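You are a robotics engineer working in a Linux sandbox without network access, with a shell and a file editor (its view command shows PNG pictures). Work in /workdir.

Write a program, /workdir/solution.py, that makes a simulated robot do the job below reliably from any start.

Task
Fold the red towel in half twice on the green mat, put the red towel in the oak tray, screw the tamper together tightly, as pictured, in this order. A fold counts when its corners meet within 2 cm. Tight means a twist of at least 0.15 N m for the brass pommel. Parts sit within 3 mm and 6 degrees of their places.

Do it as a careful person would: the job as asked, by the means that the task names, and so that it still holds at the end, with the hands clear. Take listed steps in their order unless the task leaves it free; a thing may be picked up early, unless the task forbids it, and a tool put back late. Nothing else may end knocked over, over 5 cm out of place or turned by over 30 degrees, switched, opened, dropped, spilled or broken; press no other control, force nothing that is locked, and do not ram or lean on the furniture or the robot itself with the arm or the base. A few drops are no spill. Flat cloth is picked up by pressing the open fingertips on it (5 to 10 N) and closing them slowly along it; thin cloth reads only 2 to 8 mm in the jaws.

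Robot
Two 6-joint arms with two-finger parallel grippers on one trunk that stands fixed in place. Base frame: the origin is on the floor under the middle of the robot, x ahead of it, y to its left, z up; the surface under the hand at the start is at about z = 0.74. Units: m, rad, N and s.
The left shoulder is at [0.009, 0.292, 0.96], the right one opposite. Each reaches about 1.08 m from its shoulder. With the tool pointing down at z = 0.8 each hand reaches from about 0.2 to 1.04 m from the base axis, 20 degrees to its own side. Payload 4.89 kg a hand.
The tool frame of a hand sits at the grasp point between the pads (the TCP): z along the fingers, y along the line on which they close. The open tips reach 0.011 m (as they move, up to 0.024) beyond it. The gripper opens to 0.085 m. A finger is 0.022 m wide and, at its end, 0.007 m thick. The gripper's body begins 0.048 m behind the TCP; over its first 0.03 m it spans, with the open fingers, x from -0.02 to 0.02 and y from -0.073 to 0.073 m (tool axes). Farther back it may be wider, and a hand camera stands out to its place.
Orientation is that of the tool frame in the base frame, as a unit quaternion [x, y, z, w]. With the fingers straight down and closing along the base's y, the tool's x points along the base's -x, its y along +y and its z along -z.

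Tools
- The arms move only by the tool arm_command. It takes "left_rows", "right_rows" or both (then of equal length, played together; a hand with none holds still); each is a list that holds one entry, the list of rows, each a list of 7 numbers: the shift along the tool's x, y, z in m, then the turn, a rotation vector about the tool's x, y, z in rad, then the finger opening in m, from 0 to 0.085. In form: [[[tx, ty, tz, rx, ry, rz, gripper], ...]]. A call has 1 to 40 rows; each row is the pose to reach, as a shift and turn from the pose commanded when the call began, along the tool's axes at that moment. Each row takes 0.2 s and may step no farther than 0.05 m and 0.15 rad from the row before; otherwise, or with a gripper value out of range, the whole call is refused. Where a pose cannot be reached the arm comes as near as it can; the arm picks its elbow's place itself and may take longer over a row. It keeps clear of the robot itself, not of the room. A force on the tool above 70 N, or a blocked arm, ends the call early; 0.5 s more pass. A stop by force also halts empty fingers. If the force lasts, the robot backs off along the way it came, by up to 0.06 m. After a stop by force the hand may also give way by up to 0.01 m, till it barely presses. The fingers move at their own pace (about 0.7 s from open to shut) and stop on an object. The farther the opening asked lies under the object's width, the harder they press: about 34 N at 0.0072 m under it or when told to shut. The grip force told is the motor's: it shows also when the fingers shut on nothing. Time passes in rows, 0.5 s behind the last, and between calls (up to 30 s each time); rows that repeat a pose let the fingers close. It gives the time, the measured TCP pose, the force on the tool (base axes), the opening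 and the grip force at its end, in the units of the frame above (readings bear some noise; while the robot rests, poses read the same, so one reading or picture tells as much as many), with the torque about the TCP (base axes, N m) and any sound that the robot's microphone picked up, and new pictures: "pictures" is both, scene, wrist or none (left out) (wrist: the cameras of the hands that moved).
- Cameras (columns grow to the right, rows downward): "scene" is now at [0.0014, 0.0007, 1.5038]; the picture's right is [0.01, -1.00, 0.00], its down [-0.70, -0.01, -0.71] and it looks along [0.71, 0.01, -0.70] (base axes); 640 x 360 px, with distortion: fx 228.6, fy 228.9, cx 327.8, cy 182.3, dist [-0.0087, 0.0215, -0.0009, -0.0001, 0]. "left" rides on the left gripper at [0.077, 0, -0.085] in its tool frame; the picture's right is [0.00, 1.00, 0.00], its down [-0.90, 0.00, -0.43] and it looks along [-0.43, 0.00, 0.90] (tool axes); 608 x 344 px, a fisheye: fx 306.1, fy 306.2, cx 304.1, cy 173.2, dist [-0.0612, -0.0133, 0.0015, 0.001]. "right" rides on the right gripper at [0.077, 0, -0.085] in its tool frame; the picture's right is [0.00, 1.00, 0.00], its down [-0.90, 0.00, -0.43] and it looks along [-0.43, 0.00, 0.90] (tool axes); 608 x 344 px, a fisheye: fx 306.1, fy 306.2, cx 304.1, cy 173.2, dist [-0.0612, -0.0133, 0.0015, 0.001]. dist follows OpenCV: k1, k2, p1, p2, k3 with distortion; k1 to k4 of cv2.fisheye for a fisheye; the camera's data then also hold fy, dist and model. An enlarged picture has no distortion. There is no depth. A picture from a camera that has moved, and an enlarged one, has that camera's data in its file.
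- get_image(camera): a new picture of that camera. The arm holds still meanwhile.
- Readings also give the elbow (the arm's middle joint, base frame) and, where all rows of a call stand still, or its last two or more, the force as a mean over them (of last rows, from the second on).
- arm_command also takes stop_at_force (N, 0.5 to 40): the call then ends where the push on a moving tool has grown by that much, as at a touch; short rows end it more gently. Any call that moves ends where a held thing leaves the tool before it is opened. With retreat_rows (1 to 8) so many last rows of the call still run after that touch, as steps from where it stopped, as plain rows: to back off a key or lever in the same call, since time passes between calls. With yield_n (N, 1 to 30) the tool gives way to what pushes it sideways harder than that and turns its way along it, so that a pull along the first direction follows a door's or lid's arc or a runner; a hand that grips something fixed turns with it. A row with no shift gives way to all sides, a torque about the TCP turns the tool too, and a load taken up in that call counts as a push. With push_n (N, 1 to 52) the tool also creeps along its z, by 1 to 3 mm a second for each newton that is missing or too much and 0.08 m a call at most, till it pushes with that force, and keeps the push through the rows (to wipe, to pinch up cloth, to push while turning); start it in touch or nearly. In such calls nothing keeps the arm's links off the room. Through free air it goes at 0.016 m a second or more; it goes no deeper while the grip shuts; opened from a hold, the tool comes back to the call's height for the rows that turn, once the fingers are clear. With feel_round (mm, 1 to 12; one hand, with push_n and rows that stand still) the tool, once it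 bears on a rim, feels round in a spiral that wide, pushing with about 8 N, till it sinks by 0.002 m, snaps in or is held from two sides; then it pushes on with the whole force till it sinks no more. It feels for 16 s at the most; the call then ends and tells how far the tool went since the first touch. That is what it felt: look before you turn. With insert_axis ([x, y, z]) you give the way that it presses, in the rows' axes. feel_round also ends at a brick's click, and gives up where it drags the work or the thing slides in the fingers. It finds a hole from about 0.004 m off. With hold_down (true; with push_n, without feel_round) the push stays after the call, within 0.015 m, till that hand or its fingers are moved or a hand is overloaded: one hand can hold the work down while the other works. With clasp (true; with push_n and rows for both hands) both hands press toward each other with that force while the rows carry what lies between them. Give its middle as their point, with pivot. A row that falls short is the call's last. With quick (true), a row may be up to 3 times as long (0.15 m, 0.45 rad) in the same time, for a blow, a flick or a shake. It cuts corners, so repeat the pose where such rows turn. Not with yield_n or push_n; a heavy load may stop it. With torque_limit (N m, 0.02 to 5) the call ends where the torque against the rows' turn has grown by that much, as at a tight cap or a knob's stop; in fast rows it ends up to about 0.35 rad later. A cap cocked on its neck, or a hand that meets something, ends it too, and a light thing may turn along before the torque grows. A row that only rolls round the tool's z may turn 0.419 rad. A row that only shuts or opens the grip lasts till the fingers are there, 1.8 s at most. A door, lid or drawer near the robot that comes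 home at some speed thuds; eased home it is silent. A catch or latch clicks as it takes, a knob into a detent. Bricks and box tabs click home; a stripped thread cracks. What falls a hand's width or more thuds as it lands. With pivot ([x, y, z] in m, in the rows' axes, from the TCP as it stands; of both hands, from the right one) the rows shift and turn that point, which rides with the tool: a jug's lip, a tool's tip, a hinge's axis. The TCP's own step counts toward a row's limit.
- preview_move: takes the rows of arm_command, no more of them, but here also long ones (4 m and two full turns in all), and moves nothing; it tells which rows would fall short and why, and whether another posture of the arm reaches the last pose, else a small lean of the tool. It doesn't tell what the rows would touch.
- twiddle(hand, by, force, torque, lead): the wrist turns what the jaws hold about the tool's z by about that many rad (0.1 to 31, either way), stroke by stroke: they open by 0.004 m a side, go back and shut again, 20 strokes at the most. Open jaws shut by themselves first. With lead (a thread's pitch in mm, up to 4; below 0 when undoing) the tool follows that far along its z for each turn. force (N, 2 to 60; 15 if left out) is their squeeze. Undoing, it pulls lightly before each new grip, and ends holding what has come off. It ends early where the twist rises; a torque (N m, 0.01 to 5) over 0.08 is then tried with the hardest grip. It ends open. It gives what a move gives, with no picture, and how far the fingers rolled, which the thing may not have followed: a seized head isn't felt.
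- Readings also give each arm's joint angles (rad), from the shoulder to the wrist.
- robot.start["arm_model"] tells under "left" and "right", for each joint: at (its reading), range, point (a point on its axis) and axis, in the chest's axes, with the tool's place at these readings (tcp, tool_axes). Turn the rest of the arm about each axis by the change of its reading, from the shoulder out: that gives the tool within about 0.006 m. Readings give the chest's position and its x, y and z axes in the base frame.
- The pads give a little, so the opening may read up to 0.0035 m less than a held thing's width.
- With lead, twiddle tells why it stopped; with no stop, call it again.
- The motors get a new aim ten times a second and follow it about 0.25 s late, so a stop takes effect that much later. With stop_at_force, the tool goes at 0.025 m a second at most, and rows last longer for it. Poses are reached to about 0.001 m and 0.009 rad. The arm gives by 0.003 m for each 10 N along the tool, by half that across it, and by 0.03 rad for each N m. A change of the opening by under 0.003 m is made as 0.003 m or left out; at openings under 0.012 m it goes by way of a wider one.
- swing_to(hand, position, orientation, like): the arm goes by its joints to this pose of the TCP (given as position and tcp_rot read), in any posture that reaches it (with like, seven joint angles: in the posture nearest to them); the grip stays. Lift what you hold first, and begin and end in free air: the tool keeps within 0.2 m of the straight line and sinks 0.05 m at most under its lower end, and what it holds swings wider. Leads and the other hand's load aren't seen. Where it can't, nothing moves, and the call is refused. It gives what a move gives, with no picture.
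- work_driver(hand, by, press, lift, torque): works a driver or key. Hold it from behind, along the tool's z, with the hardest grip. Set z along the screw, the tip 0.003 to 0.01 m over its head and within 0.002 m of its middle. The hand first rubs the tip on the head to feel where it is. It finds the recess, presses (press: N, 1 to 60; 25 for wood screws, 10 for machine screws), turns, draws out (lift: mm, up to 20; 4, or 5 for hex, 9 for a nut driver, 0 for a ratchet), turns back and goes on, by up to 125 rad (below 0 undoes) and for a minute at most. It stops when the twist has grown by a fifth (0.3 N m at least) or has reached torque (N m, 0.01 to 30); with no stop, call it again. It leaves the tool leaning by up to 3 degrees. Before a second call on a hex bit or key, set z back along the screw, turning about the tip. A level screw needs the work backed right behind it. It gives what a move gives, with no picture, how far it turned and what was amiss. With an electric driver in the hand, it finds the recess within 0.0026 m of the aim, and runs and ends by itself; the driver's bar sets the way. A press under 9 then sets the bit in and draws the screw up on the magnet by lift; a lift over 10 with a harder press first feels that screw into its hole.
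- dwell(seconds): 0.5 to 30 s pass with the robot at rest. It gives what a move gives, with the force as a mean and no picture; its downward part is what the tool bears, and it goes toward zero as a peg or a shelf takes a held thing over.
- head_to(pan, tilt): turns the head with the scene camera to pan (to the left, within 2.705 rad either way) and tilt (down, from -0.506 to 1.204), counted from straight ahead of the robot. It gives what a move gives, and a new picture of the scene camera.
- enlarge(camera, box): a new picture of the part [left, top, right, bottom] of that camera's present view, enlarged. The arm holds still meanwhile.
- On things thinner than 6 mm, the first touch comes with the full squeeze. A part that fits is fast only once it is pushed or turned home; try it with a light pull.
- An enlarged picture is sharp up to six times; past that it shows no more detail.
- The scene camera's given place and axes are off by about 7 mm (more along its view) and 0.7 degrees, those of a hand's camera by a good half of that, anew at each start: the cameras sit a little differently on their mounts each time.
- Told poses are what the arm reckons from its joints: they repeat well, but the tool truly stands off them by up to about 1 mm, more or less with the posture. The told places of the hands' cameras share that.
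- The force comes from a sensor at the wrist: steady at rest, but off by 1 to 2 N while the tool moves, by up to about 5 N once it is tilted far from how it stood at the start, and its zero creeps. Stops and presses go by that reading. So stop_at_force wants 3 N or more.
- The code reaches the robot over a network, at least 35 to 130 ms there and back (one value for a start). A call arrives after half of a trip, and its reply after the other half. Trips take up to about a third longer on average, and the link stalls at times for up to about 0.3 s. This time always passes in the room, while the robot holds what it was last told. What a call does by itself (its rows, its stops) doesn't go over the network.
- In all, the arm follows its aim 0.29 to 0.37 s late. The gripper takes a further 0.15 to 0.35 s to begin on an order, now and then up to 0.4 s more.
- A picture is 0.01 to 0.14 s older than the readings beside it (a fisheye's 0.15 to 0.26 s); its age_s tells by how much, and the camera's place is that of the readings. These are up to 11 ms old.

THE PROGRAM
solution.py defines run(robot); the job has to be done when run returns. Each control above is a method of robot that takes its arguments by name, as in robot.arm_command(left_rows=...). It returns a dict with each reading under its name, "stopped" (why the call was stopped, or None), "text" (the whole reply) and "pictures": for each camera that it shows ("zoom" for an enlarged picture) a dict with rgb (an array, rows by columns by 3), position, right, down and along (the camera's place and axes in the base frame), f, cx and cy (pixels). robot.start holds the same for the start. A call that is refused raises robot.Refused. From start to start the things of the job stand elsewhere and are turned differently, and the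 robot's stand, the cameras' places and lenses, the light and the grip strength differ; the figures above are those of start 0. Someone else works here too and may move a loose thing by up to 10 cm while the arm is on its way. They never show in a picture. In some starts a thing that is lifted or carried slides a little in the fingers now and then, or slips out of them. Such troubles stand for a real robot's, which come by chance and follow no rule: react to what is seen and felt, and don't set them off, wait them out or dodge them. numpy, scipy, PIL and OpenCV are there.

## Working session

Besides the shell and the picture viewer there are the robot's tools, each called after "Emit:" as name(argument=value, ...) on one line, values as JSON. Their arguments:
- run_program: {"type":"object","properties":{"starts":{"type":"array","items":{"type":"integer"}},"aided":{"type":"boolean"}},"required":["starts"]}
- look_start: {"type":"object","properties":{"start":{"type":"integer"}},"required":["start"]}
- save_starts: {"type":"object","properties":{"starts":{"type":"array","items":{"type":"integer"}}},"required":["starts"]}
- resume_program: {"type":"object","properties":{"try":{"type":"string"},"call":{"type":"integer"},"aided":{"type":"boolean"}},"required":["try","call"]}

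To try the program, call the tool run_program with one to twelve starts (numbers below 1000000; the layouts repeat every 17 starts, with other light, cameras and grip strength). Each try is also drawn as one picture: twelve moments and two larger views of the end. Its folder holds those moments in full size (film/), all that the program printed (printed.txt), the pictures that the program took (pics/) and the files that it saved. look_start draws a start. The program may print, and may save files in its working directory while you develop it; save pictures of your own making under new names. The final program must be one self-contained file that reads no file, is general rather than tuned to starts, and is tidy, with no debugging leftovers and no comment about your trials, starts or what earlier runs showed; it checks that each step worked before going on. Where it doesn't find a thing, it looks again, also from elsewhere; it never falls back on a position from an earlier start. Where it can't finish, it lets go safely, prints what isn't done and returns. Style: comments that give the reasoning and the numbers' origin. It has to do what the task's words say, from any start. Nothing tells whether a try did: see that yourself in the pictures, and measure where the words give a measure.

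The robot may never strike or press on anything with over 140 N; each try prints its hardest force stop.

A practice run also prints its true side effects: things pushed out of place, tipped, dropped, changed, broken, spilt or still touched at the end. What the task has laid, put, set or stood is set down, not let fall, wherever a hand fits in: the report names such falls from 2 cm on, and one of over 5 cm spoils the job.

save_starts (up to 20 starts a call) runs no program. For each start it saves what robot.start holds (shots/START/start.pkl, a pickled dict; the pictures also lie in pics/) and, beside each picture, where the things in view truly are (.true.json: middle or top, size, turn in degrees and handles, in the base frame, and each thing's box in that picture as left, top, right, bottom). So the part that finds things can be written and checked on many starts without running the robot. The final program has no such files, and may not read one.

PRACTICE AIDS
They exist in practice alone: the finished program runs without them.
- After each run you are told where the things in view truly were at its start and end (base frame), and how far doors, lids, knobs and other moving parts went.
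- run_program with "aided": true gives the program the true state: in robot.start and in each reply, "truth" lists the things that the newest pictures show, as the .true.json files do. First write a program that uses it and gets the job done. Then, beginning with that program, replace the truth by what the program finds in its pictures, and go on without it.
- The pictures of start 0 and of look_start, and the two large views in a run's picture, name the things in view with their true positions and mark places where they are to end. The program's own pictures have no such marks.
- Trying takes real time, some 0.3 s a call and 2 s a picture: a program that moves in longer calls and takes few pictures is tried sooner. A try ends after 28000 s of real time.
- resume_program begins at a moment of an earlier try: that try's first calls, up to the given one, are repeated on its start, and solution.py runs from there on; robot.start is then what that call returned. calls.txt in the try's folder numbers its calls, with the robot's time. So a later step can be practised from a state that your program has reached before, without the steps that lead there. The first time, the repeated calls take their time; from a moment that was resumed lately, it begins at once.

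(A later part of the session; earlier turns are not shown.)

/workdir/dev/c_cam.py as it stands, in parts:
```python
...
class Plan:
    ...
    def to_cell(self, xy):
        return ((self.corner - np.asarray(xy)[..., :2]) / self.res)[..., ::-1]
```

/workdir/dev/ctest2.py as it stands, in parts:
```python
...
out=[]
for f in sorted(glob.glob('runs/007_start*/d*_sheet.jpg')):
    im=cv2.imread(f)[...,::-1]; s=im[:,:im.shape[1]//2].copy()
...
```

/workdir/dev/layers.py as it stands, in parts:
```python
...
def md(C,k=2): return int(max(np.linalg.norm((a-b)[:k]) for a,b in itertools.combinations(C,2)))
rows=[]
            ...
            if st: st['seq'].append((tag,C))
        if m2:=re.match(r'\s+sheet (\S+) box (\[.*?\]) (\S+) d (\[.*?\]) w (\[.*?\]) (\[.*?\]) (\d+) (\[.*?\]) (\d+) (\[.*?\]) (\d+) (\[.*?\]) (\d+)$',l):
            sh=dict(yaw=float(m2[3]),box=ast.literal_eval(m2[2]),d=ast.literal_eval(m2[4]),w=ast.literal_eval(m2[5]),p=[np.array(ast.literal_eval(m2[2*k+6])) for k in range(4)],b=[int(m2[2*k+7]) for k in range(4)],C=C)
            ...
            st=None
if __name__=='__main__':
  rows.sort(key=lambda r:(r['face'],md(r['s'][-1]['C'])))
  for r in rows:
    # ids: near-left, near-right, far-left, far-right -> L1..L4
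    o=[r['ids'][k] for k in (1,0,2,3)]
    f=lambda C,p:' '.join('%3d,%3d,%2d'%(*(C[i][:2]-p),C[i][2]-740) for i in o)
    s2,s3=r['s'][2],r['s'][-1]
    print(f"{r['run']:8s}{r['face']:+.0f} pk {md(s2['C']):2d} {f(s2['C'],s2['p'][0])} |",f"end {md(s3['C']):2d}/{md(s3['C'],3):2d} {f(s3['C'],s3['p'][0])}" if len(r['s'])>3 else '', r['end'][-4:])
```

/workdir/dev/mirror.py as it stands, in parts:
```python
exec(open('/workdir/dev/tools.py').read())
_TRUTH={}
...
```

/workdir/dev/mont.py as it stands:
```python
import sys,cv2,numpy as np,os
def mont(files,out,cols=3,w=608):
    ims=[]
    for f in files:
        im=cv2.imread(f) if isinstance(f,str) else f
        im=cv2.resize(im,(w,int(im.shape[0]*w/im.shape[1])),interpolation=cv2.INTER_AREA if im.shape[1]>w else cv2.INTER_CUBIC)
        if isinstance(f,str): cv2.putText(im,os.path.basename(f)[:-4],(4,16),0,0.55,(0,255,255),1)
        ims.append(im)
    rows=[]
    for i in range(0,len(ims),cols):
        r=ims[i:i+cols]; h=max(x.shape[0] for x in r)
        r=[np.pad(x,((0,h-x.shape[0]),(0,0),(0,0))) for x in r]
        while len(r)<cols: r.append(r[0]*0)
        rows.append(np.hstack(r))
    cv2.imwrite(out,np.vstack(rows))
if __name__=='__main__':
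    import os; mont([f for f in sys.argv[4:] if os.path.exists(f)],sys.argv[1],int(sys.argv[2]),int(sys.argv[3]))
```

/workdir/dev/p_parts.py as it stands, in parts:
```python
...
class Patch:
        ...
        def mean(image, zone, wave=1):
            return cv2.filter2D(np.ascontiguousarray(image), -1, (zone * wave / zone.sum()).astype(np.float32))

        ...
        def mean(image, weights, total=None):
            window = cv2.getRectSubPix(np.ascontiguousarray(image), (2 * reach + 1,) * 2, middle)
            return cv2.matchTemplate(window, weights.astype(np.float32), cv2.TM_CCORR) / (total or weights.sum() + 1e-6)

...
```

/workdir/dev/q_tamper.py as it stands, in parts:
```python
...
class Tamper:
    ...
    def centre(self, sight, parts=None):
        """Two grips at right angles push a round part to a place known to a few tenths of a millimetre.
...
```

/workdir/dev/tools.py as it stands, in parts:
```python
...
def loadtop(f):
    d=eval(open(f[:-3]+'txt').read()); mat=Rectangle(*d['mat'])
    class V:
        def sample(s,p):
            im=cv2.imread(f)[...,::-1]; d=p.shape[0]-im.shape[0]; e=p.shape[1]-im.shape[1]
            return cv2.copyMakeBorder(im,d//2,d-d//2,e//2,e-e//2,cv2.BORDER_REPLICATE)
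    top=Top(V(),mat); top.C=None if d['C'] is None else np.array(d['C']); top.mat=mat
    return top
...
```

```bash
cd /workdir/dev; grep -h -B2 -A3 HARDSTOP ../runs/092_start*/log.txt | cut -c1-200; python3 - <<'E'
import re
s=open('layers.py').read()
s=s[:s.index("if __name__")]+'''if __name__=='__main__':
  rows.sort(key=lambda r:(r['face'],md(r['s'][-1]['C'])))
  for r in rows:
    mir=r['face']>0 and int(r['run'].split('/')[-1][:3])>=92
    o=[r['ids'][k] for k in ((3,2,0,1) if mir else (1,0,2,3))]; g=np.array([1,-1 if mir else 1]); k=1 if mir else 0
    f=lambda C,p:' '.join('%3d,%3d,%2d'%(*(C[i][:2]-p)*g,C[i][2]-740) for i in o)
    s2,s3=r['s'][2],r['s'][-1]
    print(f"{r['run'][-7:]:8s}{r['face']:+.0f} pk {md(s2['C']):2d} {f(s2['C'],s2['p'][k])} top",[int(v) for v in r['top'][0]*g] if r['top'] else None,'b',s2['b'][k],f"| end {md(s3['C']):2d}/{md(s3['C'],3):2d} {f(s3['C'],s3['p'][k])}" if len(r['s'])>3 else '', r['end'][-4:])
'''
open('layers.py','w').write(s)
E
python3 layers.py ../runs/092_start*; grep -c . ../runs/092_start302/log.txt; grep -A32 "  face" ../runs/092_start302/log.txt | cut -c1-190
```

```text
  refine left [0.761, 0.097] [0.741, 0.1] yaw -0.622 nod 0.0
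  refine right [0.664, -0.185] [0.669, -0.18] yaw -0.256 nod 0.0
HARDSTOP 166.2 stopped in row 2 (right hand): the force on the tool passed its limit at 70 N (the readings are from after the stop); the commanded pose is now the me
[166s] pinched [[723,74,771],[679,-169,768],[679,-151,759],[716,101,743]] 0.36 [40,20,247,255,230,274] w 5.2 2.0 STOP stopped in row 2 (right hand): the force on the tool passed its limit at 70 N (the
[171s] lifted [[685,45,1117],[701,-213,1112],[685,-210,1109],[709,39,1061]] 0.23 [61,17,259,255,255,257] w 4.9 2.0 
[172s] taut [[685,59,1118],[701,-227,1111],[685,-223,1109],[710,68,1052]] 0.21 [71,17,287,298,282,301] w 4.9 2.0 STOP stopped in row 5 (right hand): the force on the tool changed by as much as was ask
--
  room 0.029 0.774 0.0
[434s] ironed [[670,382,754],[643,356,888],[668,357,747],[670,377,752]] 0.16 [5,143,139,21,26,140] w 65.3 39.7 
HARDSTOP 435.0 stopped in row 4 (left hand): the force on the tool passed its limit at 70 N (the readings are from after the stop); the commanded pose is now the mea
  tray 0.6759999990463257 [0.773, 0.305] 0.0 true [0.775, 0.306, 0.746] -90.0
[435s] look [[682,385,758],[685,360,767],[663,324,771],[682,380,755]] 0.21 [6,42,27,61,65,24] w 85.3 39.7 STOP stopped in row 4 (left hand): the force on the tool passed its limit at 70 N (the reading
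  sheet 0.196 box [146, 162] 0.71 d [95, 125] w [158, 111] [618, 347] 12 [706, 216] 15 [704, 388] 4 [786, 312] 13
092_209 -1 pk  5   5, -4,17   3, -3,16   2, -5,13   3,  0,-1 top [-1, 0] b 5 | end  8/11   7, -1,19   7,  1,18   5,  2,17  13,  5,11 END
092_212 -1 pk 21  16, -9, 6   4,  1, 4  -3,  0, 1  -1,  1,-9 top [0, 3] b 6 | end  9/10   9, -3,12   6,  2,11   2,  3, 9   1,  2, 7 END
092_302 -1 pk  8   8, -7, 8   2, -1, 2   1, -3, 1   6, -2,-8 top [2, -1] b 4 | end 13/16  11, -3,17  -1,  2,12  -2,  2, 9  -2,  0, 7 tray
092_311 -1 pk 13   3,-10,15   6, -6,17  10, -1,12  10,  2,-1 top [-2, -7] b 8 | end 14/16  11,-13,18  15, -6,21  15,  0,14  19, -1,11 END
092_309 -1 pk 17  22,  1, 5   5,  3, 3  13, -9, 2  18, -5, 1 top None b 4  skew
092_221 -1 pk 23  19,-25, 6   6, -5,14   4,-10,10   7, -6,-8 top [0, -4] b 7 | end 63/65  67, 13,27  64, 38,18  64, 33,15  45,-23,31 tray
092_303 +1 pk 10   6, -3, 3   5, -4,-3  -1,-11,-5  -2,-10,-13 top [-2, 3] b 7 | end 12/13  11, -2,14   9,  1, 9   4, -7, 9   1, -8, 7 END
092_207 +1 pk 23  14,-23,31   2, -5, 5  12, -5, 5  11,  0,-3 top [1, 3] b 6 | end 22/35  12,-23,34   1, -6,11   8, -3,11   8, -1, 7 END
092_185 +1 pk 24  12, -3,12   5, -9, 6  -2,-15, 1  -5,-21,-4 top [4, 16] b 10  skew
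97
  face -1.0 dd -0.0
  pitch 0.45
[166s] clamped [[555,-214,762],[559,-206,757],[555,32,731],[544,26,740]] 0.51 [241,239,10,15,248,233] w 85.3 2.8 
  far -3.056 0.0
[179s] pinched [[556,-214,762],[559,-206,757],[556,31,732],[549,25,743]] 0.49 [240,238,10,14,247,232] w 2.8 2.8 
  twist 0.0
  free True
[186s] over [[552,31,765],[558,29,765],[556,33,732],[550,32,744]] 0.26 [21,33,6,13,33,23] w 2.4 2.4 
[188s] open [[555,31,766],[562,27,766],[556,32,732],[551,30,743]] 0.25 [23,35,8,12,34,26] w 22.4 21.6 
[191s] free [[550,33,742],[556,28,749],[556,33,732],[551,33,740]] 0.26 [2,18,10,9,12,11] w 22.4 21.6 
[206s] ironed [[552,34,742],[558,28,748],[556,33,732],[551,32,741]] 0.26 [2,17,10,10,11,11] w 65.7 21.6 
[210s] look [[552,34,742],[558,28,748],[556,33,732],[551,32,741]] 0.26 [2,17,10,10,11,11] w 85.3 40.5 
  sheet 0.257 box [185, 127] -0.02 d [181, 176] w [123, 126] [550, 35] 4 [546, -88] 2 [731, 33] 2 [723, -92] 1
  top layer [2.022, -1.652]
  tray 0.9229999780654907 [0.713, 0.237] 5.157 true [0.715, 0.236, 0.746] -85.0
  pitch 0.45
[224s] clamped [[560,32,760],[569,26,758],[557,29,746],[558,32,756]] 0.25 [4,17,11,10,15,13] w 4.3 40.7 
  free True
[229s] hangs [[790,19,971],[796,13,964],[778,17,963],[787,19,970]] 0.08 [3,18,11,12,15,12] w 4.1 40.7 
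[233s] laid [[641,32,773],[650,26,768],[637,32,766],[637,32,770]] 0.2 [5,14,12,4,8,14] w 4.3 40.7 
[234s] open [[642,33,771],[651,27,765],[637,31,763],[639,32,770]] 0.21 [3,15,12,7,10,14] w 20.4 40.7 
[236s] shut [[646,31,774],[653,25,767],[636,31,762],[637,33,767]] 0.2 [12,19,12,5,16,18] w 4.3 40.7 
[242s] over tray [[787,290,995],[793,285,986],[774,288,985],[781,292,993]] 0.08 [7,19,12,11,17,16] w 4.3 40.7 
  tray 0.628000020980835 [0.715, 0.237] 5.157 true [0.715, 0.236, 0.746] -85.0
[247s] laid [[642,280,771],[650,275,765],[629,270,756],[634,279,765]] 0.21 [10,23,11,14,22,16] w 4.3 40.7 
[248s] open [[637,280,771],[647,275,766],[629,271,760],[634,278,768]] 0.22 [5,19,12,12,16,13] w 20.4 40.7 
[250s] combed [[637,307,768],[648,302,764],[635,307,762],[635,307,765]] 0.24 [4,14,13,3,6,14] w 20.4 40.7 
[252s] free [[630,305,752],[642,300,757],[629,303,747],[629,305,749]] 0.25 [3,17,14,3,5,16] w 20.4 40.7 
  tray 0.9150000214576721 [0.713, 0.237] 5.157 true [0.715, 0.236, 0.746] -85.0
[256s] look [[630,305,752],[642,300,757],[629,303,747],[629,305,749]] 0.25 [3,17,14,3,5,16] w 85.3 40.7 
  sheet 0.248 box [197, 120] 0.09 d [178, 203] w [121, 122] [631, 303] 0 [614, 183] 20 [808, 321] 4 [817, 199] 6
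MISHAP the towel does not lie folded in the tray
[262s] look [[630,305,752],[642,300,757],[629,303,747],[629,305,749]] 0.25 [3,17,14,3,5,16] w 85.3 40.7 
```

```bash
cd /workdir/dev; for s in 303 185 207 221 309; do echo == $s; grep -B4 -A16 "  face" ../runs/092_start$s/log.txt | grep "^\[\|sheet\|top\|far" | grep -v "open\|ironed" | cut -c1-150; done; tail -22 ../runs/092_start221/log.txt | cut -c1-220
```

```text
== 303
[138s] laid [[549,141,740],[552,143,736],[557,-105,733],[558,-106,739]] 0.49 [247,248,5,6,246,249] w 2.3 3.0 
[144s] look [[549,141,739],[552,143,735],[557,-105,732],[558,-106,739]] 0.51 [247,248,5,7,246,249] w 85.1 39.9 
  sheet 0.51 box [181, 257] 0.03 d [178, 177] w [251, 255] [548, 144] 7 [557, -107] 7 [726, 149] 1 [735, -105] 2
[154s] clamped [[558,135,769],[556,140,752],[556,-104,733],[558,-105,739]] 0.49 [242,245,18,6,242,245] w 2.3 39.9 
  far 3.124 0.0
[168s] pinched [[559,135,769],[557,140,754],[557,-103,735],[564,-102,741]] 0.49 [239,244,16,9,240,242] w 2.3 2.3 
[174s] over [[559,-98,763],[568,-97,776],[549,-94,732],[553,-94,739]] 0.23 [25,48,16,8,33,40] w 2.7 2.3 
[179s] free [[556,-102,736],[557,-106,743],[548,-95,727],[550,-94,734]] 0.26 [10,21,8,7,14,17] w 21.7 22.4 
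[197s] look [[556,-101,737],[557,-102,743],[549,-95,727],[550,-94,735]] 0.26 [9,19,6,8,14,13] w 85.1 40.3 
  sheet 0.26 box [185, 132] 0.02 d [177, 178] w [130, 129] [544, 24] 7 [551, -105] 7 [721, 26] 1 [729, -102] 5
  top layer [-2.561, -3.081]
[212s] clamped [[556,-98,760],[560,-97,767],[548,-90,762],[550,-90,762]] 0.26 [10,15,8,2,11,13] w 4.6 40.3 
== 185
[304s] laid [[556,-111,758],[555,-104,749],[552,136,732],[555,123,741]] 0.5 [235,241,11,16,248,227] w 2.9 2.3 
[311s] look [[557,-111,758],[555,-104,749],[552,136,732],[555,123,741]] 0.51 [235,241,12,16,248,227] w 84.7 40.3 
  sheet 0.509 box [183, 256] 0.03 d [180, 184] w [253, 249] [548, 133] 7 [551, -120] 7 [728, 139] 2 [736, -109] 4
[320s] clamped [[556,-111,756],[556,-103,749],[551,129,752],[556,122,760]] 0.5 [233,232,11,12,240,225] w 2.9 40.3 
  far 3.122 0.0
[334s] pinched [[562,-106,757],[558,-102,752],[554,129,753],[557,122,760]] 0.48 [228,231,8,10,235,224] w 2.9 2.3 
[340s] over [[559,-109,752],[555,-105,744],[566,-115,777],[562,-109,764]] 0.24 [12,36,10,15,27,22] w 3.2 2.9 
[345s] free [[555,-111,742],[552,-105,736],[572,-126,751],[562,-117,746]] 0.25 [10,33,9,14,24,19] w 22.0 21.5 
[362s] look [[555,-111,741],[552,-105,736],[569,-123,752],[562,-117,746]] 0.26 [10,29,8,11,21,19] w 85.3 40.0 
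  sheet 0.246 box [184, 127] 0.08 d [178, 178] w [121, 126] [544, -5] 1 [557, -126] 10 [722, 10] 2 [735, -115] 2
  top layer [4.074, -16.118]
[368s] look [[555,-111,741],[552,-105,736],[569,-123,752],[562,-117,746]] 0.26 [10,29,8,11,21,19] w 85.3 40.0 
== 207
[361s] laid [[552,28,733],[558,26,727],[560,-221,735],[555,-213,747]] 0.47 [241,247,9,15,249,240] w 1.6 2.3 
[367s] look [[552,28,733],[559,26,728],[560,-221,735],[555,-213,748]] 0.5 [241,247,9,16,249,240] w 85.1 40.3 
  sheet 0.509 box [184, 255] 0.02 d [178, 184] w [253, 251] [551, 30] 9 [551, -222] 14 [730, 33] 1 [735, -217] 1
[377s] clamped [[550,24,755],[552,20,749],[560,-221,735],[555,-212,748]] 0.5 [236,242,7,17,246,232] w 2.3 40.3 
  far 3.11 0.0
[390s] pinched [[552,26,760],[553,21,749],[562,-220,737],[562,-210,749]] 0.49 [236,241,12,16,247,231] w 2.3 4.0 
[397s] over [[559,-212,763],[567,-196,777],[562,-221,737],[563,-215,748]] 0.25 [16,47,23,13,28,35] w 2.3 2.0 
[401s] free [[550,-217,744],[563,-198,771],[561,-221,737],[562,-216,745]] 0.26 [12,41,35,9,14,32] w 22.3 22.0 
[419s] look [[552,-216,745],[564,-198,771],[561,-221,737],[562,-216,745]] 0.26 [10,41,34,9,13,32] w 85.1 40.3 
  sheet 0.266 box [190, 129] 0.01 d [177, 191] w [126, 128] [553, -95] 4 [550, -221] 6 [731, -91] 2 [741, -220] 11
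  top layer [1.589, -3.433]
[433s] clamped [[557,-215,766],[572,-191,754],[561,-218,750],[564,-216,755]] 0.26 [13,29,31,6,17,26] w 4.3 40.3 
== 221
[316s] laid [[609,-168,739],[619,-145,746],[608,83,731],[603,71,752]] 0.47 [239,229,26,25,251,217] w 2.3 2.3 
[322s] look [[609,-168,740],[619,-145,747],[608,83,730],[602,71,752]] 0.5 [239,229,26,26,251,217] w 84.7 40.3 
  sheet 0.513 box [183, 255] 0.03 d [177, 181] w [253, 249] [598, 84] 15 [604, -168] 7 [776, 84] 0 [786, -164] 1
[332s] clamped [[604,-163,756],[622,-141,751],[608,82,730],[603,71,752]] 0.51 [234,224,29,25,246,213] w 84.7 2.9 
  far -2.858 0.0
[345s] pinched [[604,-163,757],[622,-142,751],[610,82,733],[609,70,754]] 0.48 [233,225,28,24,246,212] w 2.3 2.9 
[352s] over [[606,81,767],[623,65,758],[610,81,733],[611,74,755]] 0.25 [15,32,25,23,34,15] w 2.3 2.9 
[356s] free [[609,82,754],[625,65,746],[609,81,732],[607,77,750]] 0.26 [7,27,25,19,22,22] w 22.3 21.5 
[374s] look [[609,82,754],[622,62,746],[610,81,732],[607,77,750]] 0.26 [7,26,25,19,22,22] w 85.3 39.7 
  sheet 0.259 box [182, 130] -0.01 d [180, 175] w [130, 124] [603, 87] 7 [602, -42] 4 [784, 80] 0 [778, -43] 2
  top layer [0.013, -4.95]
[389s] clamped [[607,81,761],[620,61,753],[608,76,746],[605,80,757]] 0.26 [5,20,25,12,16,25] w 4.3 39.7 
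== 309
[183s] laid [[552,-208,737],[550,-197,738],[557,44,737],[548,30,749]] 0.49 [238,241,11,21,252,227] w 1.9 2.7 
[189s] look [[553,-208,737],[550,-197,738],[557,44,737],[548,30,749]] 0.52 [238,241,11,21,252,227] w 85.3 40.0 
  sheet 0.508 box [181, 256] 0.01 d [178, 180] w [255, 250] [548, 44] 13 [547, -210] 7 [726, 37] 0 [728, -212] 3
[199s] clamped [[553,-204,763],[553,-197,760],[556,44,737],[548,29,750]] 0.51 [233,242,8,21,249,226] w 85.3 2.4 
  far -3.082 0.0
[212s] pinched [[553,-204,763],[553,-197,760],[559,42,741],[555,26,754]] 0.48 [230,240,8,21,247,223] w 0.8 2.4 
[221s] pinched [[559,-188,775],[553,-197,760],[562,42,742],[558,25,756]] 0.49 [214,240,18,22,232,222] w 0.0 2.4 STOP stopped in row 2 (left hand): the
[230s] pinched [[559,-190,775],[554,-197,760],[562,42,742],[559,25,756]] 0.47 [216,240,17,22,234,222] w 2.4 2.4 
[236s] over [[555,40,777],[559,40,775],[562,43,742],[559,32,756]] 0.25 [23,33,4,18,36,21] w 2.4 2.4 
[241s] free [[554,49,743],[558,40,745],[562,43,741],[557,38,742]] 0.26 [11,6,10,7,10,4] w 22.4 22.4 
[259s] look [[549,51,743],[566,49,745],[562,43,741],[557,39,742]] 0.27 [14,8,17,6,15,14] w 85.3 40.5 
  sheet 0.267 box [191, 135] -0.01 d [197, 174] w [121, 133] [544, 48] 4 [550, -72] 5 [741, 54] 18 [724, -78] 0
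[265s] look [[549,51,743],[566,49,745],[562,43,741],[557,39,742]] 0.27 [14,8,17,6,15,14] w 85.3 40.5 
[393s] hangs [[838,67,973],[843,47,958],[828,62,959],[833,66,971]] 0.09 [5,21,25,14,18,25] w 4.3 39.7 
[397s] laid [[688,81,775],[697,61,761],[687,79,763],[684,79,771]] 0.24 [6,21,26,9,12,24] w 4.3 39.7 
[399s] open [[695,81,779],[701,61,765],[689,79,764],[694,78,777]] 0.24 [4,22,25,14,16,22] w 20.3 39.7 
[401s] shut [[687,80,775],[696,61,761],[686,78,762],[684,78,772]] 0.24 [5,20,25,10,13,24] w 4.3 39.7 
[407s] over tray [[846,353,999],[852,333,983],[839,349,985],[842,351,997]] 0.1 [5,21,26,13,16,25] w 4.3 39.7 
  tray 0.628000020980835 [0.775, 0.307] 0.0 true [0.775, 0.306, 0.746] -90.0
[412s] laid [[699,357,774],[707,335,762],[692,348,758],[695,355,771]] 0.25 [5,20,26,15,20,25] w 4.3 39.7 
[413s] open [[702,356,779],[711,335,766],[694,349,762],[701,353,777]] 0.25 [4,22,26,17,20,23] w 20.3 39.7 
[414s] combed [[702,358,780],[707,342,761],[701,362,769],[700,357,777]] 0.26 [4,22,25,9,12,23] w 20.3 39.7 
[417s] free [[691,364,761],[705,343,751],[691,365,747],[690,362,759]] 0.26 [3,26,27,12,14,25] w 20.3 39.7 
  tray 0.9279999732971191 [0.773, 0.307] 0.0 true [0.775, 0.306, 0.746] -90.0
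[420s] look [[691,364,761],[705,343,751],[691,365,747],[690,362,759]] 0.26 [3,26,27,12,14,25] w 85.3 39.7 
  sheet 0.258 box [194, 134] -0.01 d [168, 188] w [125, 120] [688, 363] 0 [679, 238] 4 [856, 364] 3 [867, 243] 3
  room 0.029 0.774 0.0
[434s] ironed [[670,382,754],[643,356,888],[668,357,747],[670,377,752]] 0.16 [5,143,139,21,26,140] w 65.3 39.7 
HARDSTOP 435.0 stopped in row 4 (left hand): the force on the tool passed its limit at 70 N (the readings are from after the stop); the commanded pose is now the mea
  tray 0.6759999990463257 [0.773, 0.305] 0.0 true [0.775, 0.306, 0.746] -90.0
[435s] look [[682,385,758],[685,360,767],[663,324,771],[682,380,755]] 0.21 [6,42,27,61,65,24] w 85.3 39.7 STOP stopped in row 4 (left hand): the force on the tool passed its limit at 70 N (the readings are from 
  sheet 0.196 box [146, 162] 0.71 d [95, 125] w [158, 111] [618, 347] 12 [706, 216] 15 [704, 388] 4 [786, 312] 13
MISHAP the towel does not lie folded in the tray
[442s] look [[682,385,759],[685,360,767],[663,324,771],[682,380,755]] 0.21 [6,42,26,61,65,24] w 84.7 39.7 
TROUBLE cap
```

```bash
cd /workdir/dev; cat > crop.py <<'E'
exec(open('/workdir/dev/tools.py').read())
def LOG(*a): pass
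ims=[]
for d in sys.argv[1:]:
    for f in sorted(glob.glob(d+'/k*.png')):
        try: top=loadtop(f)
        except Exception: continue
        if top.C is None or not 0.22<top.share<0.29 or np.ptp(top.C[:,:2],axis=0).max()>0.04 or top.C[:,0].mean()>top.mat.centre[0]-0.15: continue
        c=top.plan.to_cell(top.C[:,:2].mean(0)).astype(int); im=cv2.copyMakeBorder(top.rgb,60,60,60,60,0)[c[1]+10:c[1]+85,c[0]+20:c[0]+100]
        im=cv2.resize(im,None,fx=3,fy=3,interpolation=cv2.INTER_CUBIC); cv2.putText(im,d[-3:],(2,14),0,0.5,(0,255,255),1); ims.append(im); break
while len(ims)%4: ims.append(ims[0]*0)
cv2.imwrite('/tmp/c.png',np.vstack([np.hstack(ims[i:i+4]) for i in range(0,len(ims),4)])[...,::-1])
E
python3 crop.py ../runs/092_start{221,207,212,302,311,209,303} ../runs/086_start200; for s in 221 207; do grep -B3 ridges ../runs/092_start$s/log.txt | cut -c1-170; done
```

```text
[279s] look [[651,129,743],[662,-222,743],[903,-215,751],[891,121,756]] 0.98 [240,241,351,336,427,413] w 85.3 40.9 
  sheet 1.014 box [252, 365] 0.03 d [248, 251] w [361, 357] [648, 134] 5 [658, -226] 5 [897, 132] 3 [909, -224] 6
  pattern [3.005, -4.432]
  ridges [(0.03, 0.28), (0.03, 0.21)]
[305s] look [[839,81,745],[854,-255,761],[622,-282,761],[596,61,749]] 0.97 [244,234,337,344,423,408] w 85.1 39.6 
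  sheet 0.986 box [253, 364] 0.08 d [250, 249] w [363, 351] [599, 66] 3 [621, -295] 4 [848, 86] 9 [868, -264] 3
  pattern [-8.785, -6.481]
  ridges [(0.08, 0.21), (0.08, 0.14)]
```

View /tmp/c.png

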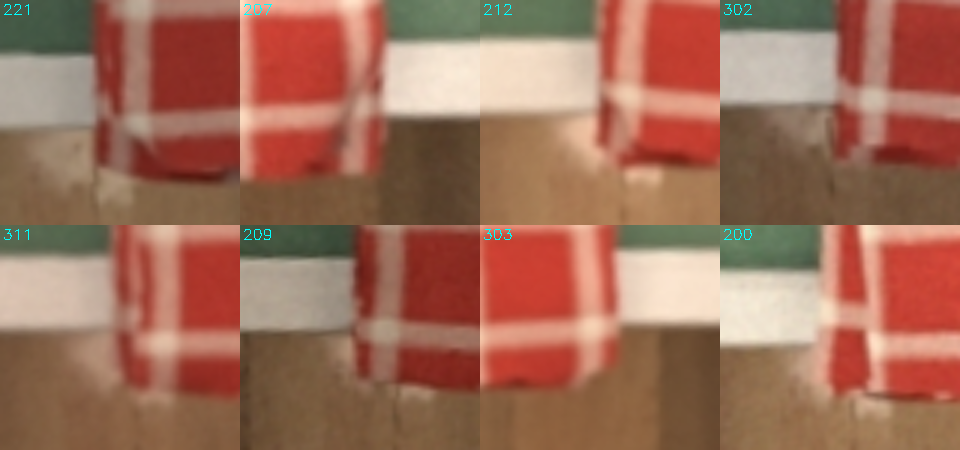

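```bash
cd /workdir/dev; cat > gauge.py <<'E'
import re,sys,ast,numpy as np
out=[]
for d in sys.argv[1:]:
    try: L=open(d+'/log.txt').read().split('\n')
    except: continue
    R=[(m[1],np.array(ast.literal_eval(m[2])),float(m[3]),float(m[4])) for l in L if (m:=re.match(r'\[\d+s\] ([a-zA-Z ]+) (\[\[.*?\]\]).* w (\S+) (\S+)',l))]
    for i,(t,C,wl,wr) in enumerate(R):
        if t=='clamped' and np.ptp(C[:,1])>150 and np.ptp(C[:,0])<60:
            h=1 if wr<10 else 0; w=(wl,wr)[h]; idx=np.argsort(C[:,1]*(1 if h else -1))[:2]; idx=idx[np.argsort(C[idx,2])]
            ov=next((r for r in R[i:i+6] if r[0]=='over'),None)
            dd=(C[idx[0]]-C[idx[1]])*[1,1 if h else -1,1]
            out.append((w,ov and ov[2+h],d[-12:].replace('start',''),dd.tolist()))
for o in sorted(out,key=lambda o:o[0]): print(*o,end=' | ')
E
python3 gauge.py ../runs/08[0-7]_start* ../runs/092_start* | sed 's/, /,/g'
```

```text
2.3 2.3 080_177 [2,2,-4] | 2.3 2.3 080_180 [7,-5,-8] | 2.3 2.6 081_187 [-2,5,-2] | 2.3 2.3 081_192 [0,4,-2] | 2.3 2.3 081_193 [8,-14,-11] | 2.3 2.6 081_195 [1,-2,-7] | 2.3 2.3 086_201 [14,-13,-1] | 2.3 2.3 086_201 [19,17,-7] | 2.3 2.3 086_202 [1,4,-1] | 2.3 2.3 087_207 [-9,-11,-5] | 2.3 2.3 087_211 [0,7,-3] | 2.3 2.9 087_211 [0,-7,-5] | 2.3 2.3 087_212 [-2,-1,-4] | 2.3 2.3 087_212 [-2,4,-10] | 2.3 2.3 087_221 [1,7,-4] | 2.3 2.3 087_222 [14,-11,-13] | 2.3 2.3 092_207 [2,4,-6] | 2.3 2.3 092_212 [3,6,-4] | 2.3 2.7 092_303 [-2,-5,-17] | 2.3 2.3 092_311 [0,4,-2] | 2.4 2.4 080_175 [-4,4,-7] | 2.4 2.4 080_176 [4,0,-9] | 2.4 2.4 086_198 [11,5,-6] | 2.4 2.4 086_199 [-1,2,-1] | 2.4 2.4 086_200 [7,9,-3] | 2.4 2.8 086_203 [8,-9,0] | 2.4 2.4 086_205 [9,-15,-6] | 2.4 2.4 086_210 [3,13,-6] | 2.4 2.4 087_213 [5,10,-6] | 2.4 2.4 087_214 [11,-7,-6] | 2.4 2.4 087_223 [1,6,-1] | 2.4 2.4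 092_309 [0,7,-3] | 2.5 2.5 081_186 [-4,-4,-8] | 2.5 2.5 081_190 [-1,4,-7] | 2.5 2.8 086_197 [9,-2,-12] | 2.5 2.5 086_197 [-4,6,-9] | 2.5 2.7 087_209 [2,-2,-15] | 2.5 2.5 092_209 [0,4,-2] | 2.7 2.7 087_216 [2,6,-2] | 2.8 2.8 080_179 [-1,4,-1] | 2.8 2.8 081_191 [1,5,-1] | 2.8 2.4 092_302 [4,8,-5] | 2.9 2.9 080_182 [12,19,-11] | 2.9 2.3 080_183 [-4,6,-7] | 2.9 2.9 080_184 [-3,-9,-15] | 2.9 2.9 086_185 [-9,-2,-3] | 2.9 2.9 086_204 [-4,-2,-18] | 2.9 3.2 092_185 [-5,-7,-8] | 2.9 2.9 092_221 [18,22,-5] | 3.0 3.0 080_178 [-2,6,-1] | 3.0 3.3 080_181 [22,4,-9] | 3.3 3.3 080_173 [-5,-11,-6] | 
```

```bash
cd /workdir/dev; cat > f1.py <<'E'
from layers import *
for r in rows:
    mir=False
    o=[r['ids'][k] for k in (1,0,2,3)]
    out=[]
    for t,C in r['seq'][:8]:
        if t in('taut','on mat','laid'): out.append(t[:2]+' %3d,%3d,%3d;%3d,%3d,%3d'%(*(C[o[0]]-C[o[1]]),*(C[o[2]]-C[o[3]])))
        if t=='laid': break
    s0=r['s'][0]
    print(r['run'][-7:],'%+d'%r['face'],'b',*s0['b'],'z',*[s0['C'][i][2]-743 for i in r['ids']],'|',' | '.join(out))
E
python3 f1.py ../runs/08[67]_start* ../runs/092_start*; sed -n 1,200p ../runs/092_start221/log.txt | grep "^\[" | cut -c1-105 | sed -n 2,42p
```

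```text
086_185 +0 b 6 3 2 2 z 15 0 0 16 | ta  12,  0, -6;-29, 12, -9 | on  -7, -1,-11; -1,  0,  4 | la  -6, -2,-18; -3,  1,  8
086_197 +0 b 5 7 2 9 z 10 5 17 3 | ta  20,  6,  1;-33,-11, 10 | on   9, -4,-16;  3, -8, 20 | la  12, -4,-14; -5, -9, 27
086_197 +0 b 2 0 7 5 z 2 11 0 10 | ta   9,  2, -3;-30, -3,  4 | on   0,  0, -8; -2, -5,  0 | la   0,  3,-10; -7, -7,  9
086_198 +0 b 4 3 9 0 z -2 18 1 0 | ta  26, 16,  8;-17,-14, 11 | on   5,  2, -8;  5,-11,  4 | la  15,  4,-16;  3,-12,  7
086_199 +0 b 4 2 9 2 z 0 0 5 0 | ta   0,  2, -2;-18,-11,  9 | on  -1,  3, -1;  4,-11,  5 | la  -2,  2, -2;  3,-11,  4
086_200 +0 b 0 4 3 8 z 0 0 5 12 | ta  -6, 13,  2;-46,  7,-19 | on   5, 10, -1;-16, -9, 13 | la   7, 10,  0;-17, -9, 10
086_201 +0 b 4 2 4 6 z 0 0 19 0 | ta  -8, 10,-16;-29,-26, 11 | on -14,  9,  1;  9,-20, 21 | la -14, 11, -3;  0,-21, 27
086_201 +0 b 2 3 2 6 z 0 0 16 0 | ta  -9, 16, 22;-33,-17,  6 | on  18, 16,  7; -1,-13, 16 | la  17, 19,  7; -5,-13, 19
086_202 +0 b 4 8 7 3 z 0 2 2 5 | ta  12, 12, -2;-26,-16,  6 | on   1,  7, -2;  4,-13,  5 | la  -2,  9,  0; -2,-12, 14
086_203 +0 b 5 2 2 5 z 0 15 9 8 | ta  11,-14,  4;-44,  8, -3 | on   6, -9,  0;  5,  4, 11 | la   0,-14,  3; -3,  4, 15
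086_204 +0 b 7 1 6 10 z 7 4 0 1 | ta   9, -6,  3;-42, 16, -6 | on   4, -2, -8;-15,  7, -4 | la   7, -5, -7;-10,  9, -6
086_205 +0 b 5 5 2 0 z 0 0 9 13 | ta  -8, -4,-10;-29,  3, 30 | on  13, -6, 14; 26,  9, 12 | la  13, -7, 13; 20,  8, 26
086_210 +0 b 4 8 4 3 z 0 7 16 5 | ta   0, 26,  0;-52,-18,  9 | on   5, 14,  4; -5,-17, 19 | la   3, 13,  2;-11,-15, 22
087_207 +1 b 7 5 3 8 z 0 0 8 1 | ta  -8,-10,-10;-33,  1, -3 | on  -6,-14,  2; -5,  2,  8 | la  -6,-15, -3; -7,  6,  3
087_209 +1 b 2 4 4 0 z 0 10 4 13 | ta  10,  1,  6;-38,  9, -1 | on   6, -1, -2; -3, -1,  6 | la  11, -1, -8; -3, -2,  7
087_211 -1 b 6 2 9 2 z 0 5 5 1 | ta   1,  4,  4;-29,-10,  6 | on   2,  4, -3;  1,-14,  5 | la   5,  5, -9;  1,-14,  4
087_211 +1 b 3 2 0 6 z 5 0 6 4 | ta  32,-13, -7;-24,  1, -2 | on  -5, -6, -7; -3,  4, 15 | la   2, -7, -6; -6,  5, 12
087_212 +1 b 1 3 8 1 z 0 0 0 12 | ta  -3, -8, -1;-19,  7, -4 | on  -5,  2,  1;  0, -2,  5 | la  -4,  1,  0; -6,  1,  8
087_212 -1 b 4 2 7 0 z 14 1 0 0 | ta  35,  5,-12; -3,-13,  4 | on  -7,  5,-15; -3,-11, -2 | la  -3,  2,-18;  2, -9,  1
087_213 -1 b 3 12 3 3 z 0 0 13 7 | ta  -8, 10,  7;-41,-18,  8 | on   6, 12,  8; -1,-13, 15 | la   3, 14,  7; -8,-14, 21
087_214 +1 b 0 3 3 3 z 0 0 9 2 | ta  -3, -8,  7;-37, 13, -6 | on  12, -6,  1;-11,  4,  2 | la  12, -6,  1; -9,  5,  0
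087_216 -1 b 0 5 9 2 z 0 0 0 11 | ta   6, 11,  7;-29,  2,  8 | on   3,  7, -4;  2,-13,  2 | la   2,  7, -3; -2,-11,  8
087_221 -1 b 2 1 1 3 z 0 0 8 6 | ta   0,  7,  2;-33, -1,  1 | on   4,  4, -1; -7, -6, 11 | la   1,  5, -1;-11, -8, 13
087_222 +1 b 2 5 3 7 z 3 3 0 16 | ta  -4,-10,  3;-32, 21, -9 | on   9, -8, -5; -2,  7,  0 | la   9, -8, -4; -1,  7,  0
087_223 -1 b 4 4 1 2 z 0 1 14 0 | ta  -6, 14, -7;-53,-27,  9 | on   2,  5, -1; -8,-11, 16 | la   0,  4, -1; -7,-12, 17
092_185 +1 b 5 5 10 4 z 10 2 2 0 | ta  10, 14,  8;-18,-15,  5 | on   0,  7, -8;  5,-13,  3 | la  -1,  7, -9;  3,-13,  9
092_207 +1 b 3 4 9 3 z 6 18 2 18 | ta  23, -1,  9;-41,  6,-10 | on   1, -7,-10; -3,  1,  2 | la   5, -8,-12; -6,  2,  6
092_209 -1 b 4 1 3 2 z 0 4 18 0 | ta   5,  1,  0;-24,-19,  7 | on  -2,  6,  0;  1,-15, 18 | la  -1,  5, -2;  0,-15, 21
092_212 -1 b 4 5 1 3 z 0 0 4 6 | ta   6, 16,  7;-29,-17,  2 | on   6,  8, -6;  1,-10, 14 | la   6, 11, -4; -6,-10, 22
092_221 -1 b 5 5 3 6 z 0 0 13 8 | ta  -4, 37, 10;-38,-11,  9 | on  13, 22,  5;  0,-11, 15 | la  10, 23,  7; -5,-12, 21
092_302 -1 b 1 4 2 4 z 0 3 4 4 | ta   5,  9,  6;-42,  5,  1 | on   7,  6, -1; -7, -3,  6 | la   5,  9, -4;-12, -5, 10
092_303 +1 b 1 3 1 2 z 0 0 4 3 | ta  11,  2, -5;-22, -2, -4 | on   1, -1, -2; -3, -1,  6 | la  -1,  1, -6; -3, -2,  4
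092_309 -1 b 5 4 1 2 z 0 0 13 1 | ta  -3,  7, -2;-37,-14,  4 | on   0, 10, -2; -6,-14, 14 | la  -2, 11,  1; -9,-14, 12
092_311 -1 b 4 0 0 2 z 0 2 16 0 | ta   0,  3, -1;-28,-19,  8 | on  -2,  4,  0;  0,-12, 15 | la  -2,  4,  0; -3,-12, 17
[14s] look [[696,-89,743],[788,-161,748],[823,-126,743],[709,45,743]] 0.23 [135,50,117,206,132,221] w 85.
[26s] pinched [[696,-91,743],[771,-140,764],[822,-127,743],[708,48,743]] 0.2 [140,57,92,209,131,199] w 2.
[30s] lifted [[745,-35,885],[736,-132,1111],[749,-91,965],[783,60,1078]] 0.17 [218,152,246,192,98,200] w 
[32s] taut [[745,-41,923],[736,-174,1110],[812,-58,1040],[785,97,1078]] 0.2 [211,155,230,162,136,277] w 2
[39s] laid [[727,-42,743],[875,-165,757],[849,-65,743],[870,106,743]] 0.35 [206,104,193,172,124,271] w 3.
[46s] look [[728,-42,743],[889,-176,747],[849,-65,743],[870,106,743]] 0.38 [205,118,210,172,123,283] w 85
[58s] pinched [[758,-34,753],[876,-161,760],[848,-64,743],[870,106,743]] 0.36 [180,102,173,171,95,268] w 
[62s] lifted [[735,50,1100],[736,-112,1117],[734,-95,987],[766,77,885]] 0.16 [219,131,163,203,184,301] w 
[66s] taut [[735,127,1099],[735,-186,1116],[738,-135,974],[735,69,886]] 0.16 [221,151,313,222,290,343] w 
[73s] laid [[875,124,752],[876,-178,754],[742,-135,744],[662,80,743]] 0.66 [218,141,302,229,291,335] w 2.
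[79s] look [[851,119,759],[884,-184,743],[734,-139,744],[662,81,743]] 0.67 [193,157,305,231,284,346] w 85
[93s] pinched [[845,120,755],[884,-184,743],[736,-136,744],[691,65,756]] 0.64 [164,156,307,206,278,315] w
[97s] lifted [[726,117,882],[780,-176,884],[751,-130,1092],[735,80,1104]] 0.15 [225,215,298,211,325,341] 
[99s] taut [[744,115,875],[780,-187,884],[746,-145,1091],[734,96,1104]] 0.1 [230,214,304,242,338,361] w 2
[106s] laid [[666,119,743],[664,-167,744],[867,-153,743],[878,94,751]] 0.82 [214,203,286,247,338,338] w 2
[112s] look [[666,119,743],[664,-167,744],[868,-152,743],[893,91,754]] 0.84 [229,205,286,245,338,345] w 8
[126s] ironed [[667,118,743],[664,-167,744],[878,-161,743],[894,86,754]] 0.87 [230,214,285,248,350,342] w
[128s] look [[667,118,743],[664,-167,744],[878,-161,743],[894,86,754]] 0.87 [230,214,285,248,350,342] w 8
[139s] ironed [[659,101,743],[664,-168,744],[880,-161,743],[890,87,754]] 0.85 [232,216,269,248,343,341] w
[141s] look [[659,101,743],[664,-168,744],[880,-161,743],[890,87,754]] 0.85 [232,216,269,248,343,341] w 8
[154s] pinched [[684,80,754],[668,-172,743],[880,-161,743],[889,87,754]] 0.84 [205,212,253,248,311,341] w
[158s] lifted [[733,91,1102],[736,-142,1084],[723,-196,869],[730,94,893]] 0.12 [209,222,234,291,370,304] 
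[160s] taut [[733,96,1102],[736,-146,1084],[718,-191,870],[754,95,893]] 0.09 [210,219,243,289,369,308] w 
[167s] laid [[874,95,749],[851,-158,744],[665,-192,760],[647,90,743]] 0.84 [227,190,254,283,355,321] w 1.
[173s] look [[882,99,759],[858,-154,744],[665,-191,759],[647,90,743]] 0.89 [236,197,255,282,362,323] w 84
[186s] ironed [[882,97,758],[848,-203,768],[665,-258,743],[647,90,743]] 0.97 [236,193,302,348,416,356] w 
[188s] look [[882,97,758],[848,-203,768],[665,-258,743],[647,90,743]] 0.97 [236,193,302,348,416,356] w 85
[199s] ironed [[882,97,758],[849,-203,769],[663,-255,743],[647,86,743]] 0.97 [236,195,302,341,415,354] w 
[201s] look [[882,97,758],[849,-203,769],[663,-255,743],[647,86,743]] 0.97 [236,195,302,341,415,354] w 84
[213s] pinched [[867,67,778],[855,-196,755],[668,-257,743],[651,87,743]] 0.92 [220,197,264,344,382,349] w
[217s] lifted [[738,123,1118],[735,-164,1120],[722,-218,926],[748,101,888]] 0.19 [231,202,287,322,392,352
[218s] taut [[738,135,1118],[736,-178,1119],[715,-233,926],[756,94,889]] 0.13 [233,202,313,332,416,357] w
[226s] laid [[871,115,775],[871,-167,751],[708,-245,743],[663,97,743]] 0.85 [211,181,283,345,396,336] w 2
[232s] look [[901,139,748],[875,-169,749],[709,-245,743],[664,97,743]] 0.88 [241,183,309,345,429,340] w 8
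[246s] pinched [[900,139,745],[875,-169,749],[727,-219,754],[692,82,755]] 0.86 [216,156,309,303,398,311] 
[250s] lifted [[751,139,881],[751,-167,911],[733,-187,1101],[737,115,1103]] 0.16 [224,192,307,302,394,341
[251s] taut [[763,130,878],[755,-176,911],[734,-197,1101],[736,126,1102]] 0.1 [226,192,308,323,397,358] w
[258s] laid [[651,130,743],[661,-222,743],[876,-197,749],[870,123,750]] 0.9 [219,217,352,320,397,403] w 3
[264s] look [[651,130,743],[662,-222,743],[903,-213,750],[884,117,753]] 0.97 [234,241,352,331,426,405] w 
[277s] ironed [[651,129,743],[662,-222,743],[903,-215,751],[891,121,756]] 0.98 [240,241,351,336,427,413] 
[279s] look [[651,129,743],[662,-222,743],[903,-215,751],[891,121,756]] 0.98 [240,241,351,336,427,413] w 
```

```bash
cd /workdir/dev; cat > hang.py <<'E'
import re,sys,ast,glob,numpy as np,cv2,json,os
rows=[]
for d in sys.argv[1:]:
    try: L=open(d+'/log.txt').read().split('\n')
    except: continue
    sheets=sorted(glob.glob(d+'/d*_sheet.jpg')); k=-1; R=None; last=None
    for i,l in enumerate(L):
        m=re.match(r'\[\d+s\] ([a-zA-Z ]+) (\[\[.*?\]\])',l)
        if m: tag,C=m[1],np.array(ast.literal_eval(m[2]))
        if 'length' in l and 'lengths' not in l:
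            k+=1; last=(sheets[k],C,k)
        if m2:=re.match(r'\s+sheet (\S+) box (\[.*?\]) (\S+) d (\[.*?\]) w (\[.*?\]) (\[.*?\]) (\d+) (\[.*?\]) (\d+) (\[.*?\]) (\d+) (\[.*?\]) (\d+)$',l):
            P=[np.array(ast.literal_eval(m2[2*j+6])) for j in range(4)]
        if 'ridges' in l and last: R=dict(d=d,sheet=last[0],H=last[1],k=last[2],ids=[int(np.linalg.norm(C[:,:2]-p,axis=1).argmin()) for p in P],seq={})
        if R and m and tag in('taut','laid') and tag not in R['seq']:
            R['seq'][tag]=C
            if tag=='laid': rows.append(R); R=None
for r in rows:
    nl,nr,fl,fr=r['ids']; r['off']=(r['seq']['laid'][nr]-r['seq']['laid'][nl])[:2]; r['t']=r['seq']['taut'][nr]-r['seq']['taut'][nl]
rows.sort(key=lambda r:-np.linalg.norm(r['off']))
if __name__=='__main__':
  ims=[]
  for r in rows:
    nl,nr,fl,fr=r['ids']; H=r['H']; z=H[[fl,fr],2].mean(); x=H[[fl,fr],0].mean()
    print(r['d'][-12:].replace('start',''),'off',r['off'].tolist(),'t',r['t'].tolist(),'drop',(z-H[[nl,nr],2]).astype(int).tolist(),'x',(H[[nl,nr],0]-x).astype(int).tolist(),'w',int(H[nl,1]-H[nr,1]))
    im=cv2.imread(r['sheet']); im=im[:100,:im.shape[1]//2][:,::-1]; im=cv2.resize(im,(190,130)); cv2.putText(im,r['d'][-3:]+' %d,%d'%tuple(r['off']),(2,10),0,0.4,(0,255,255),1); ims.append(im)
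  ims=ims[:10]+ims[-10:]
  cv2.imwrite('/tmp/c.png',np.vstack([np.hstack(ims[i:i+5]) for i in range(0,20,5)]))
E
python3 hang.py ../runs/08[0167]_start* ../runs/092_start* | sed 's/, /,/g'
```

```text
080_173 off [-60,-125] t [54,-140,-63] drop [219,221] x [22,-24] w 323
086_210 off [10,90] t [27,38,-2] drop [221,208] x [7,31] w 326
092_308 off [-46,-56] t [13,-36,-66] drop [219,210] x [27,-19] w 318
086_205 off [61,-35] t [-18,-29,41] drop [206,214] x [11,-3] w 331
081_191 off [21,-33] t [41,-57,48] drop [230,230] x [19,-21] w 328
087_215 off [18,-24] t [4,-20,6] drop [221,230] x [-4,-1] w 340
087_215 off [5,26] t [0,28,8] drop [238,232] x [4,10] w 334
080_182 off [14,22] t [-8,19,12] drop [192,201] x [3,25] w 310
086_201 off [17,19] t [-9,16,22] drop [224,214] x [-4,5] w 319
092_221 off [10,23] t [-4,37,10] drop [223,190] x [28,20] w 306
081_193 off [11,-15] t [7,-8,4] drop [211,221] x [26,-14] w 330
086_201 off [-14,11] t [-8,10,-16] drop [212,218] x [8,17] w 330
087_207 off [-6,-15] t [-8,-10,-10] drop [219,220] x [13,13] w 333
086_198 off [15,4] t [26,16,8] drop [217,219] x [3,-9] w 326
086_205 off [13,-7] t [-8,-4,-10] drop [207,228] x [35,29] w 327
087_213 off [3,14] t [-8,10,7] drop [221,222] x [3,14] w 336
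086_205 off [14,1] t [1,2,10] drop [231,238] x [23,-5] w 340
086_203 off [0,-14] t [11,-14,4] drop [202,225] x [18,23] w 292
087_214 off [12,-6] t [-3,-8,7] drop [224,228] x [37,0] w 328
086_210 off [3,13] t [0,26,0] drop [216,207] x [14,4] w 335
080_173 off [-2,-13] t [6,-11,-5] drop [209,230] x [50,0] w 323
086_197 off [12,-4] t [20,6,1] drop [219,221] x [-10,-7] w 318
092_212 off [6,11] t [6,16,7] drop [235,225] x [-12,14] w 327
086_200 off [7,10] t [-6,13,2] drop [221,226] x [31,3] w 321
087_222 off [9,-8] t [-4,-10,3] drop [212,219] x [13,18] w 334
080_180 off [10,-5] t [12,1,5] drop [233,242] x [0,5] w 342
092_309 off [-2,11] t [-3,7,-2] drop [222,221] x [-2,17] w 337
087_209 off [11,-1] t [10,1,6] drop [223,212] x [23,-12] w 335
080_181 off [-6,9] t [13,13,-1] drop [224,201] x [-12,31] w 294
080_183 off [4,10] t [0,11,2] drop [221,221] x [15,7] w 337
092_302 off [5,9] t [5,9,6] drop [211,223] x [12,21] w 326
080_184 off [8,-6] t [14,-5,0] drop [217,220] x [19,-8] w 331
092_207 off [5,-8] t [23,-1,9] drop [219,213] x [-10,-15] w 315
086_202 off [-2,9] t [12,12,-2] drop [219,216] x [0,-13] w 342
080_179 off [0,9] t [13,5,1] drop [223,218] x [-1,12] w 339
086_204 off [7,-5] t [9,-6,3] drop [233,235] x [7,11] w 342
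092_308 off [8,-3] t [8,1,6] drop [223,217] x [-8,12] w 334
087_211 off [2,-7] t [32,-13,-7] drop [213,223] x [0,8] w 334
087_216 off [2,7] t [6,11,7] drop [228,222] x [-18,2] w 335
087_211 off [5,5] t [1,4,4] drop [224,233] x [8,24] w 330
092_185 off [-1,7] t [10,14,8] drop [226,227] x [-2,8] w 332
081_185 off [-5,4] t [8,11,-4] drop [221,211] x [-24,25] w 319
086_185 off [-6,-2] t [12,0,-6] drop [235,229] x [7,4] w 335
080_178 off [-1,6] t [-1,5,0] drop [220,229] x [3,11] w 313
081_191 off [0,6] t [-2,7,0] drop [196,213] x [18,23] w 340
087_221 off [1,5] t [0,7,2] drop [215,230] x [5,6] w 346
087_222 off [1,-5] t [-6,-5,-11] drop [188,203] x [21,13] w 320
092_209 off [-1,5] t [5,1,0] drop [222,238] x [-7,5] w 341
080_176 off [4,3] t [4,28,0] drop [233,212] x [-11,18] w 338
081_186 off [2,-4] t [11,-2,-3] drop [213,228] x [35,-31] w 316
081_192 off [-2,4] t [4,4,3] drop [226,227] x [1,13] w 330
092_311 off [-2,4] t [0,3,-1] drop [222,235] x [2,-1] w 344
081_187 off [-1,4] t [4,18,2] drop [223,203] x [-1,32] w 336
081_190 off [1,4] t [0,4,-4] drop [245,229] x [7,-23] w 325
087_212 off [-4,1] t [-3,-8,-1] drop [216,217] x [33,4] w 298
087_223 off [0,4] t [-6,14,-7] drop [197,206] x [4,12] w 339
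087_212 off [-3,2] t [35,5,-12] drop [230,206] x [-31,-13] w 309
086_197 off [0,3] t [9,2,-3] drop [228,223] x [13,19] w 335
086_199 off [-2,2] t [0,2,-2] drop [230,239] x [-3,20] w 342
080_177 off [2,1] t [1,1,6] drop [193,218] x [10,-7] w 326
081_195 off [1,-2] t [2,-8,-9] drop [219,242] x [23,-13] w 327
080_175 off [-2,0] t [2,-1,-2] drop [221,240] x [8,11] w 337
092_303 off [-1,1] t [11,2,-5] drop [231,240] x [6,-18] w 330
```

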